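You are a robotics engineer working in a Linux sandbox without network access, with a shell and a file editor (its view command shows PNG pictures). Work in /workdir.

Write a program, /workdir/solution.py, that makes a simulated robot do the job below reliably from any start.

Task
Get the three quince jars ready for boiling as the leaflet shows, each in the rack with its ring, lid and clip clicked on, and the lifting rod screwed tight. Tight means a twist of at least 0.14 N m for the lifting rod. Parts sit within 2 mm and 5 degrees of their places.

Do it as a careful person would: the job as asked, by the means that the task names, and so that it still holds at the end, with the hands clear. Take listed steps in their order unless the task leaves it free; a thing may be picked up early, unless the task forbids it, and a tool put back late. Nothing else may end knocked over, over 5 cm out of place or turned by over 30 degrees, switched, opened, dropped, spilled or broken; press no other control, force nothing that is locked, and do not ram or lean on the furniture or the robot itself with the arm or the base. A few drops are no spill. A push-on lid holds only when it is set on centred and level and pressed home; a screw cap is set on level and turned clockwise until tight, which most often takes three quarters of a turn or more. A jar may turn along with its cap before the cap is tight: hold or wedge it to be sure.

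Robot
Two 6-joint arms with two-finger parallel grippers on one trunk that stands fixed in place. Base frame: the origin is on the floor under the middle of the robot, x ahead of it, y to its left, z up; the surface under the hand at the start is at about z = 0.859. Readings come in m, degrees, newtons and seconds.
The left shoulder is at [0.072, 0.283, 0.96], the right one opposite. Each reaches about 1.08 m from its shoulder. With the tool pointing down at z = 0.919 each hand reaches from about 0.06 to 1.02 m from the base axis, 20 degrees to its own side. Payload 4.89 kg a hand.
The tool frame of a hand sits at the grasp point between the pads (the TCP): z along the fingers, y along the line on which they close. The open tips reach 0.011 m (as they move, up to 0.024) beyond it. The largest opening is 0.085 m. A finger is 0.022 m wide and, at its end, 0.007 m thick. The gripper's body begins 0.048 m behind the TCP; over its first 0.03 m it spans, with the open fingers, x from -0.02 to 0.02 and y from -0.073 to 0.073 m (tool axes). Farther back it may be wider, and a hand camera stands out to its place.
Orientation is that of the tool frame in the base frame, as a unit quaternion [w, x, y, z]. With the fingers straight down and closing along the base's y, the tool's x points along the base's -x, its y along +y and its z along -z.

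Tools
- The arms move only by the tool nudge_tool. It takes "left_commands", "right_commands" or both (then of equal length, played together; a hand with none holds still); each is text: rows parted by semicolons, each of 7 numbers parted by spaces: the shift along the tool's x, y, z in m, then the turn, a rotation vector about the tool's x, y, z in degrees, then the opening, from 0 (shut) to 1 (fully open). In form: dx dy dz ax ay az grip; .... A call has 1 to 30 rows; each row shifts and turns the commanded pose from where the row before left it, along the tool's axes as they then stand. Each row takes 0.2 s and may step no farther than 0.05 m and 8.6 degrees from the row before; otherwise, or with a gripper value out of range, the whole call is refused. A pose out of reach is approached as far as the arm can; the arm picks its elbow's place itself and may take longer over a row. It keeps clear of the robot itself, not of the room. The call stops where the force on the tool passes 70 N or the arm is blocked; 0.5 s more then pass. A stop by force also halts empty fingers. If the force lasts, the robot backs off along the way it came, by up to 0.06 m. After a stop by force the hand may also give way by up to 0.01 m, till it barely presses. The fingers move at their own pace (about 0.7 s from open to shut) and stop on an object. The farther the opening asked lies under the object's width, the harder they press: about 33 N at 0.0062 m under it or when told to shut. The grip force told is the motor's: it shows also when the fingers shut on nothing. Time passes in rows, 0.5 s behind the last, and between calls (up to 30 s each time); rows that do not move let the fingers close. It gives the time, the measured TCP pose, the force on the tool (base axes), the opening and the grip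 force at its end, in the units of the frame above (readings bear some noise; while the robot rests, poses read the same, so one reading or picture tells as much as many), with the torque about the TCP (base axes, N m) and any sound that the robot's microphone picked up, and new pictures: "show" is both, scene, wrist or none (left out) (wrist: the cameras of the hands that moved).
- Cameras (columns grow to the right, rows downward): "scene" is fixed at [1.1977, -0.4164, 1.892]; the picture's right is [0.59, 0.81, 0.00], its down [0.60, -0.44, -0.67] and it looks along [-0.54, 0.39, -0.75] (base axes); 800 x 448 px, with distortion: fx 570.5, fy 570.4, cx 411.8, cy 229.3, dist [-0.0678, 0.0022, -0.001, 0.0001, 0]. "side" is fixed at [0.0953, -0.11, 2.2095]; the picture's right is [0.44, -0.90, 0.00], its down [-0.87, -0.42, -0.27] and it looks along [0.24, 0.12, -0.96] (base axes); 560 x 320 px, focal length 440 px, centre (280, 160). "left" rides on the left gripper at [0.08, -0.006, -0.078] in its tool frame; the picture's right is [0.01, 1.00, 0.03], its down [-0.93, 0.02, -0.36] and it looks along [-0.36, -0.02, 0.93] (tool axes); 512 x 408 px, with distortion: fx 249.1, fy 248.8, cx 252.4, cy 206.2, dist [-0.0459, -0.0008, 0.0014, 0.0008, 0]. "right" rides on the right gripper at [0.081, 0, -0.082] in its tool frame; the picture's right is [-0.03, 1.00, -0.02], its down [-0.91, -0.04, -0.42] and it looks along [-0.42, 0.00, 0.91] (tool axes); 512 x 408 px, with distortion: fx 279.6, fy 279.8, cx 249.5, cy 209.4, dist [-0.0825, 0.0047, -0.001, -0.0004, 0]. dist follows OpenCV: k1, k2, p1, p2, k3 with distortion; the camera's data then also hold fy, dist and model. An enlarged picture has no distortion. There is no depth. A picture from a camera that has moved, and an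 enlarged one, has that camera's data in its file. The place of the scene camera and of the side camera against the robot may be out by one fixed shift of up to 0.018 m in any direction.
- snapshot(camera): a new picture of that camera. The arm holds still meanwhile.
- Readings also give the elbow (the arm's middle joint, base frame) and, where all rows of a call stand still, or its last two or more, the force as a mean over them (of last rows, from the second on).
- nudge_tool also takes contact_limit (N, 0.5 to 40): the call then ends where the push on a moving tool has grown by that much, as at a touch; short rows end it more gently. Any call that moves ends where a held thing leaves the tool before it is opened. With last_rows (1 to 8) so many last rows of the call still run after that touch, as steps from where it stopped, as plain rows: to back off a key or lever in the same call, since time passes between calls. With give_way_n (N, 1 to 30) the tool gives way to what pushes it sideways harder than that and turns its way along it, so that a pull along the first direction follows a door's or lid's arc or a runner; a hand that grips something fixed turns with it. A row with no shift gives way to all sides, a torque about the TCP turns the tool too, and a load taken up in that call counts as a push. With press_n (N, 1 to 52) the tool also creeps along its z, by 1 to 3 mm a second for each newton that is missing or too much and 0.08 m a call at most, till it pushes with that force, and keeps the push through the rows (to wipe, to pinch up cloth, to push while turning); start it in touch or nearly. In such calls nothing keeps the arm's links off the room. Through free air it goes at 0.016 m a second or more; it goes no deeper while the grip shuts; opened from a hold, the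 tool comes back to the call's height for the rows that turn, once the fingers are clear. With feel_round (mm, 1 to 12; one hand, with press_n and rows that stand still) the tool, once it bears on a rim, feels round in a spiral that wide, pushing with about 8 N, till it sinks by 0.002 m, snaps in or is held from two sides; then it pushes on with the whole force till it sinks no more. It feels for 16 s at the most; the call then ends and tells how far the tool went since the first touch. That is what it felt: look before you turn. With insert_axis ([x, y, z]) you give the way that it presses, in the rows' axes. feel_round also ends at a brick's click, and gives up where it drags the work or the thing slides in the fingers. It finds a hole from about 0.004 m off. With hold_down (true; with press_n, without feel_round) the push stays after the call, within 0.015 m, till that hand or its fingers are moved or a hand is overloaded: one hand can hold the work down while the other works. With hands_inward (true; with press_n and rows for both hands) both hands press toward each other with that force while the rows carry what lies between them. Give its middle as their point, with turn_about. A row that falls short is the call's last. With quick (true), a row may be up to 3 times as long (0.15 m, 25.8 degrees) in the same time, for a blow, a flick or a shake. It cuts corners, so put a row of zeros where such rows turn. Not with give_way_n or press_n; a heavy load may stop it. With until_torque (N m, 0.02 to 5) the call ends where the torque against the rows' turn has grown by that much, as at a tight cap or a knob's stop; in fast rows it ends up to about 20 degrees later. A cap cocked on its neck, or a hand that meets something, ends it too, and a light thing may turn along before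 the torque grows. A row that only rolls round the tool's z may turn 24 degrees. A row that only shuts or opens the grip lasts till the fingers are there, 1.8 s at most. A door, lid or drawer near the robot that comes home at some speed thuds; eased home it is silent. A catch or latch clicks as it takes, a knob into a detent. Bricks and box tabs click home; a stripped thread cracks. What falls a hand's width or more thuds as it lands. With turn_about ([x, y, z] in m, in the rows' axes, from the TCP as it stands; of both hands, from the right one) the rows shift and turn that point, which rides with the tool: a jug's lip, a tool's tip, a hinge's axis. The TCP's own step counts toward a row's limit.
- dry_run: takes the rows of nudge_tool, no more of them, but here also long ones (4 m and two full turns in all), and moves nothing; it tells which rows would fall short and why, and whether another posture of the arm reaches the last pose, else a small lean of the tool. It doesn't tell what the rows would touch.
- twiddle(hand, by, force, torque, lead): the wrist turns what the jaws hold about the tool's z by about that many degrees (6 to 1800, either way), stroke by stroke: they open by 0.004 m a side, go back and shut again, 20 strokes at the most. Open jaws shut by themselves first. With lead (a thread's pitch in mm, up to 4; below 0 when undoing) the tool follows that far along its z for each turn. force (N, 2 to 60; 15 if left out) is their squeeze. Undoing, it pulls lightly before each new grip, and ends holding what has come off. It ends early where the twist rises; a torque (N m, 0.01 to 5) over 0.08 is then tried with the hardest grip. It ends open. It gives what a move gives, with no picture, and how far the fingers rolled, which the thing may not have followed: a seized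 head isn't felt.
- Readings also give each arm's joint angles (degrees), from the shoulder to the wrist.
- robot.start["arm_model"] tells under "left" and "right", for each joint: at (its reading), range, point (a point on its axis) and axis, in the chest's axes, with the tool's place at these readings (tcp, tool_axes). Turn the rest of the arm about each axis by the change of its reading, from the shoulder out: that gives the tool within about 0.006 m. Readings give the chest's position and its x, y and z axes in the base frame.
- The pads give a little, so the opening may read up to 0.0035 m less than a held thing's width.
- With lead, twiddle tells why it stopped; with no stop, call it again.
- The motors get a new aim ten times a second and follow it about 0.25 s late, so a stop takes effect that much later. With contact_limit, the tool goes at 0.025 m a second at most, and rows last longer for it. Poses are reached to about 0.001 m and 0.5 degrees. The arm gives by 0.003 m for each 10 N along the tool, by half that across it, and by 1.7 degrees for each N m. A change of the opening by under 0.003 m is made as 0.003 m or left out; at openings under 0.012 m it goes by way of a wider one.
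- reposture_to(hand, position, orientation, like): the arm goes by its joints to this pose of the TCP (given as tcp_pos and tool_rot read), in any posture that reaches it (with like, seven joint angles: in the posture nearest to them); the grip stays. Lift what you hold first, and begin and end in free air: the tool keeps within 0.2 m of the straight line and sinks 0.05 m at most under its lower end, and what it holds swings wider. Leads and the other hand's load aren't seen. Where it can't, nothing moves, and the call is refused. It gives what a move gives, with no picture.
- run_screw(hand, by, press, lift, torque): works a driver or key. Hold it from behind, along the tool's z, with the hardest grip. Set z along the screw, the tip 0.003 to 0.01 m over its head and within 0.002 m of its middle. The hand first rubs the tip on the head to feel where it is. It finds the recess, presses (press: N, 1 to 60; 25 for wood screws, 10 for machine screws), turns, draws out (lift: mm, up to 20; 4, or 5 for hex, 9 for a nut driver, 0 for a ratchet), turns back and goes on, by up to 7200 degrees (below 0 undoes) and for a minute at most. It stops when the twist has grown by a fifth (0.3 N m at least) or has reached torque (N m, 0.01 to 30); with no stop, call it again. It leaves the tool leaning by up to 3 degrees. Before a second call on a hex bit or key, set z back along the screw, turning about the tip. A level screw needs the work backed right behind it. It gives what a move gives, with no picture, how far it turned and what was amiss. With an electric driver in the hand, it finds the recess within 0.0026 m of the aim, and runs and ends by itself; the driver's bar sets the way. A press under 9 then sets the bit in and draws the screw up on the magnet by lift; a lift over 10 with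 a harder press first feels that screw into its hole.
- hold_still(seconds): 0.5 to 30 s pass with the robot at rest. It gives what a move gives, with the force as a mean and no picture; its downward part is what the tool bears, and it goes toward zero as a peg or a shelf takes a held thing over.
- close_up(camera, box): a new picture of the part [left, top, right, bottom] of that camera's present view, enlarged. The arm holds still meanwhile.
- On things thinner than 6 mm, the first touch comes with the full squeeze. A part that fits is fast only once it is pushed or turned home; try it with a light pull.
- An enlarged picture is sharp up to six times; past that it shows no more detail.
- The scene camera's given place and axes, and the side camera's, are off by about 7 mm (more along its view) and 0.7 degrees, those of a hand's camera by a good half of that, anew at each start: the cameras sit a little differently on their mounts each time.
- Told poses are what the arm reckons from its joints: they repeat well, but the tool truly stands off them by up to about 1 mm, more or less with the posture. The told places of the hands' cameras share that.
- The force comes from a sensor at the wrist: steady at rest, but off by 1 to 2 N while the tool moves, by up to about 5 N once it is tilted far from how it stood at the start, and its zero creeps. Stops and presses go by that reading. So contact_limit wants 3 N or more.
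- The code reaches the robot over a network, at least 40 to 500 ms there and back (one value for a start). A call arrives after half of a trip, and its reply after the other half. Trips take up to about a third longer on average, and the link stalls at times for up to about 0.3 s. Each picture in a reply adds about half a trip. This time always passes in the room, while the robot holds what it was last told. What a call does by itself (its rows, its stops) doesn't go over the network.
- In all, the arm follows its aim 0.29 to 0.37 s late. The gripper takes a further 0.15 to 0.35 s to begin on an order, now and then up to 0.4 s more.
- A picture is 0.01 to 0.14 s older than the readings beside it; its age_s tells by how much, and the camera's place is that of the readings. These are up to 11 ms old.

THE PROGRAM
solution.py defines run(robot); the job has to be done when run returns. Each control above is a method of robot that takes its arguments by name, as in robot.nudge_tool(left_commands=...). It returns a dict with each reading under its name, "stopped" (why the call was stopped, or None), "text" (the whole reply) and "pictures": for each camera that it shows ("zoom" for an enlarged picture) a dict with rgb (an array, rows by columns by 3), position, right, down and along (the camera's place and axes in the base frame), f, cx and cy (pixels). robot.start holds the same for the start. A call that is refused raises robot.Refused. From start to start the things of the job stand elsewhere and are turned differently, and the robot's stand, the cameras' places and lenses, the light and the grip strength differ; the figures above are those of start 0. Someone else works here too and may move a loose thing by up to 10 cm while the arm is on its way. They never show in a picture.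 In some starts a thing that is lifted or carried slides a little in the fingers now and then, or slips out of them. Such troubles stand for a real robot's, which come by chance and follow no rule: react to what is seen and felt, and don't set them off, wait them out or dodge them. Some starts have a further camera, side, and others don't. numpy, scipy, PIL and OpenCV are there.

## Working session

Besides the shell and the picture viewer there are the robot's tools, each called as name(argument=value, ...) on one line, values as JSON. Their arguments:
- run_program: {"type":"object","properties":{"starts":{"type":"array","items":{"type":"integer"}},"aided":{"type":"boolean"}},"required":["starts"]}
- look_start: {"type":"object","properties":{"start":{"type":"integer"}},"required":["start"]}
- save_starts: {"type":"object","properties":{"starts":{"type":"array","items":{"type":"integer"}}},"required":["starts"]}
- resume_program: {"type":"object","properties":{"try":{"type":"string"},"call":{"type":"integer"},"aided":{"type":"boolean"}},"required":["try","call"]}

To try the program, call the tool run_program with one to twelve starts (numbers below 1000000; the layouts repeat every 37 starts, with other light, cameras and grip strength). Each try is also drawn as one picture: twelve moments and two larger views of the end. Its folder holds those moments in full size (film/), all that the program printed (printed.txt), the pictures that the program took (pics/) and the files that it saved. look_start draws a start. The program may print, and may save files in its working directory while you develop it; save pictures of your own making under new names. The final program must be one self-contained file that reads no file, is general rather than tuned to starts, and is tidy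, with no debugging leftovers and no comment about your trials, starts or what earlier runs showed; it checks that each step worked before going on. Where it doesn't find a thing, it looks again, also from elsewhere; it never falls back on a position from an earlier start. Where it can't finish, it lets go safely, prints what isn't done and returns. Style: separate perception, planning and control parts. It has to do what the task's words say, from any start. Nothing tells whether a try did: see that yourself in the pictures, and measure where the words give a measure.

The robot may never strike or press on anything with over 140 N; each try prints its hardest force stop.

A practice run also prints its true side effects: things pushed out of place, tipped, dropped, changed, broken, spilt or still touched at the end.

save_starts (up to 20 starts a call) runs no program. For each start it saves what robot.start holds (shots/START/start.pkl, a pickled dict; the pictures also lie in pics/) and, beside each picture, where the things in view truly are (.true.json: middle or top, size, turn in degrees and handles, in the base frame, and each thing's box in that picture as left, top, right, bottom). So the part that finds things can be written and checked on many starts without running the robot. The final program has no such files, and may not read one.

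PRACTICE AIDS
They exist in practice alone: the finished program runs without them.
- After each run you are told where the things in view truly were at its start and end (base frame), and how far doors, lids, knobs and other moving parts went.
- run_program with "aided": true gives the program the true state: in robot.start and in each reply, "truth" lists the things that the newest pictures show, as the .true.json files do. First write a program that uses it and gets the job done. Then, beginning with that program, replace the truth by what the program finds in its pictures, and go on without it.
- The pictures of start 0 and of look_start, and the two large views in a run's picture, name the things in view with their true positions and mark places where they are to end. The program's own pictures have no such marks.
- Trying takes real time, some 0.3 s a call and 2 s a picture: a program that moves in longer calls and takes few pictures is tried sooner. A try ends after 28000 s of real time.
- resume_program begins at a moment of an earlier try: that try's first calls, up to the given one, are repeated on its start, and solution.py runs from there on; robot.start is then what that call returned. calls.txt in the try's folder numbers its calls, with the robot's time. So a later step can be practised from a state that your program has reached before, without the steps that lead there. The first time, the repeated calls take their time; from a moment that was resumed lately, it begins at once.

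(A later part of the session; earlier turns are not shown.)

```bash
cd /workdir && cat dev/old/exp5.py | cut -c1-330; sed -n 193,203p runs/008_start29/log.txt | cut -c1-260; grep -n "left the tool" runs/*/log.txt | cut -c1-420 | head -3; grep -h "out of reach\|leant\|clear of" runs/*/log.txt | cut -c1-520 | head -4
```

```text
def tipz(w): return 0.011+np.sqrt(.05749**2-(w/2-.0055)**2)-.044
def run(robot):
    robot=Rec(robot); link=Link(robot); L=Hand(link,'left'); R=Hand(link,'right'); s=.989
    P=lambda t:np.array(t['centre']); z0=.877; zs=z0+.17
    J=[np.array([*q,z0]) for q in ((0.5418,0.0038),(0.4712,0.0688),(0.4523,-0.0253))]
    def fresh(H,name,p):
        H.look(); return tru(name,p)[0]
    def over(H,p,yaw,z=zs):
        y0=heading(-H.aim[:3,0])
        H.move(pose(H.aim[:3,:3],[*H.aim[:2,3],z]),pose(rot(EZ,(y0+yaw)/2)@DOWN,[*(p[:2]+H.aim[:2,3])/2,z]),pose(rot(EZ,yaw)@DOWN,[*p[:2],z]))
    def put(H,p,yaw,limit=4):
        over(H,p,yaw); g=pose(rot(EZ,yaw)@DOWN,p); H.move(shifted(g,EZ*.018)); H.settle(shifted(g,EZ*.018)); H.look()
        H.move(shifted(H.aim,-EZ*.020),step=.002,contact_limit=limit); dbg('  z err',(H.tool[:3,3]-p)*1000)
    for k,p in enumerate(([0.556,-0.182,0.891],[0.542,-0.27,0.891],[0.53,-0.35,0.891])):
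        p=np.array(p); over(R,p,0); j=fresh(R,'rubber ring',p); d=direction(j['yaw']); yaw=wrap(j['yaw'],180); sg=np.sign(d@direction(yaw))
        g=pose(rot(EZ,yaw)@DOWN,P(j)+d*.034+EZ*(-1.2*MM+tipz(.011))); R.grip(.02); R.move(shifted(g,EZ*.015)); R.settle(shifted(g,EZ*.015)); R.move(shifted(R.aim,-EZ*.012)); R.move(shifted(R.aim,-EZ*.008),step=.0006,contact_limit=3); dbg(j); R.grip(0)
        put(R,J[k]+EX*sg*.040+EZ*(64*MM*s-1.2*MM+tipz(.011)),0); R.grip(.02); R.move(shifted(R.aim,EZ*.05)); R.look_at(J[k]+EZ*.06,.05); dbg(fresh(R,'rubber ring',J[k]+EZ*.06))
    for k,p in enumerate(([0.442,-0.129,0.888],[0.35,-0.257,0.888],[0.413,-0.362,0.888])):
        p=np.array(p); over(R,p,0); R.grip(.054*s+.01)
        g=pose(DOWN,p+EZ*(-4*MM+tipz(.054*s))); R.move(shifted(g,EZ*.02)); R.settle(shifted(g,EZ*.02)); R.move(shifted(R.aim,-EZ*.02),contact_limit=5)
        R.grip(0); put(R,J[k]+EZ*(72.5*MM*s-4*MM+tipz(.054*s)),0); R.grip(.054*s+.01); R.move(shifted(R.aim,EZ*.05)); R.look_at(J[k]+EZ*.06,.05); dbg(fresh(R,'glass lid',J[k]+EZ*.06))
    over(R,np.array([.45,-.3,0]),0)
    p=np.array([0.503,0.405,0.893]); over(L,p,0,1.1); dbg(fresh(L,'lifting rod',p)); L.look_at(p,.09)
    R.move(pose(rot(EY,-30)@DOWN,[.45,-.2,1.15])); R.look(); dbg(tru('bottling rack leaflet'))
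#164 [211s] t=348.2 nudge_tool {'left_commands': 3} p=[0.5418, 0.0037, 0.9864] F=[-0.3, 0.7, 17.5] M=[-0.13, 0.05, 0.01] w=0.0119 ff=32.9
#165 [212s] t=None snapshot {'camera': 'left'}
18 [0.0, -0.1, 2.9242] [-0.3, 0.7, 17.5] [0.542, 0.004, 0.951] [0.062, 0.012, 0.04] 0
#166 [214s] t=350.0 nudge_tool {'left_commands': 3} p=[0.542, 0.0038, 0.9862] F=[-0.2, 0.8, 21.2] M=[-0.14, 0.03, 0.01] w=0.0119 ff=32.8
#167 [215s] t=None snapshot {'camera': 'left'}
19 [0.2, 0.0, 2.7242] [-0.2, 0.8, 21.2] [0.542, 0.004, 0.95] [0.062, 0.012, 0.04] 0
#168 [216s] t=None close_up {'camera': 'right', 'box': [202, 186, 308, 270]}
#169 [218s] t=352.1 nudge_tool {'left_commands': 3} p=[0.5416, 0.0034, 0.9853] F=[0.6, 2.6, 22.4] M=[-0.05, 0.15, 0.02] w=0.0119 ff=32.6 | heard: snap
#170 [219s] t=None snapshot {'camera': 'left'}
20 [-0.2, -0.4, 1.8242] [0.6, 2.6, 22.4] [0.542, 0.004, 0.95] [0.062, 0.012, 0.04] 0
#171 [221s] t=354.0 nudge_tool {'left_commands': 3} p=[0.5416, 0.0034, 0.9853] F=[0.7, 2.9, 26.7] M=[-0.06, 0.19, 0.01] w=0.0119 ff=32.7
runs/008_start29/log.txt:44:#43 [55s] t=197.1 nudge_tool {'right_commands': 11} p=[0.4963, -0.3496, 1.0028] F=[-0.4, -0.7, -0.5] M=[0.08, -0.06, 0.02] w=0.0 ff=27.2 STOP: stopped in row 3 (right hand): the held thing left the tool; the commanded pose is now the measured one
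#44 [68s] t=81.6 nudge_tool {'right_commands': 8} p=[0.4905, -0.0726, 0.9359] F=[-1.5, 0.4, -0.2] M=[-0.06, 0.04, 0.07] w=0.0852 ff=0.0 STOP: stopped in row 8 (right hand): the arm was blocked; the commanded pose is now the measured one | the right wrist leant on something, up to 20 N / stops so far: 1 / stopped in row 8 (right hand): the arm was blocked; the commanded pose is now the measured one
#113 [116s] t=140.9 nudge_tool {'left_commands': 8} p=[0.8721, 0.1949, 1.0826] F=[-0.2, 0.1, 0.4] M=[-0.02, -0.04, 0.01] w=0.0852 ff=0.1 | left hand out of reach, approached as far as the arm can: row 7 (row 7: joint 3 at its end (1 is at the shoulder); short by 0.007 m and 0.0 degrees)
#117 [120s] t=146.2 nudge_tool {'left_commands': 14} p=[0.8533, 0.252, 1.1431] F=[0.0, 0.1, 0.4] M=[0.0, 0.0, 0.0] w=0.0852 ff=0.0 | left hand out of reach, approached as far as the arm can: row 3 (row 3: joint 3 at its end (1 is at the shoulder); short by 0.012 m and 0.0 degrees)
```

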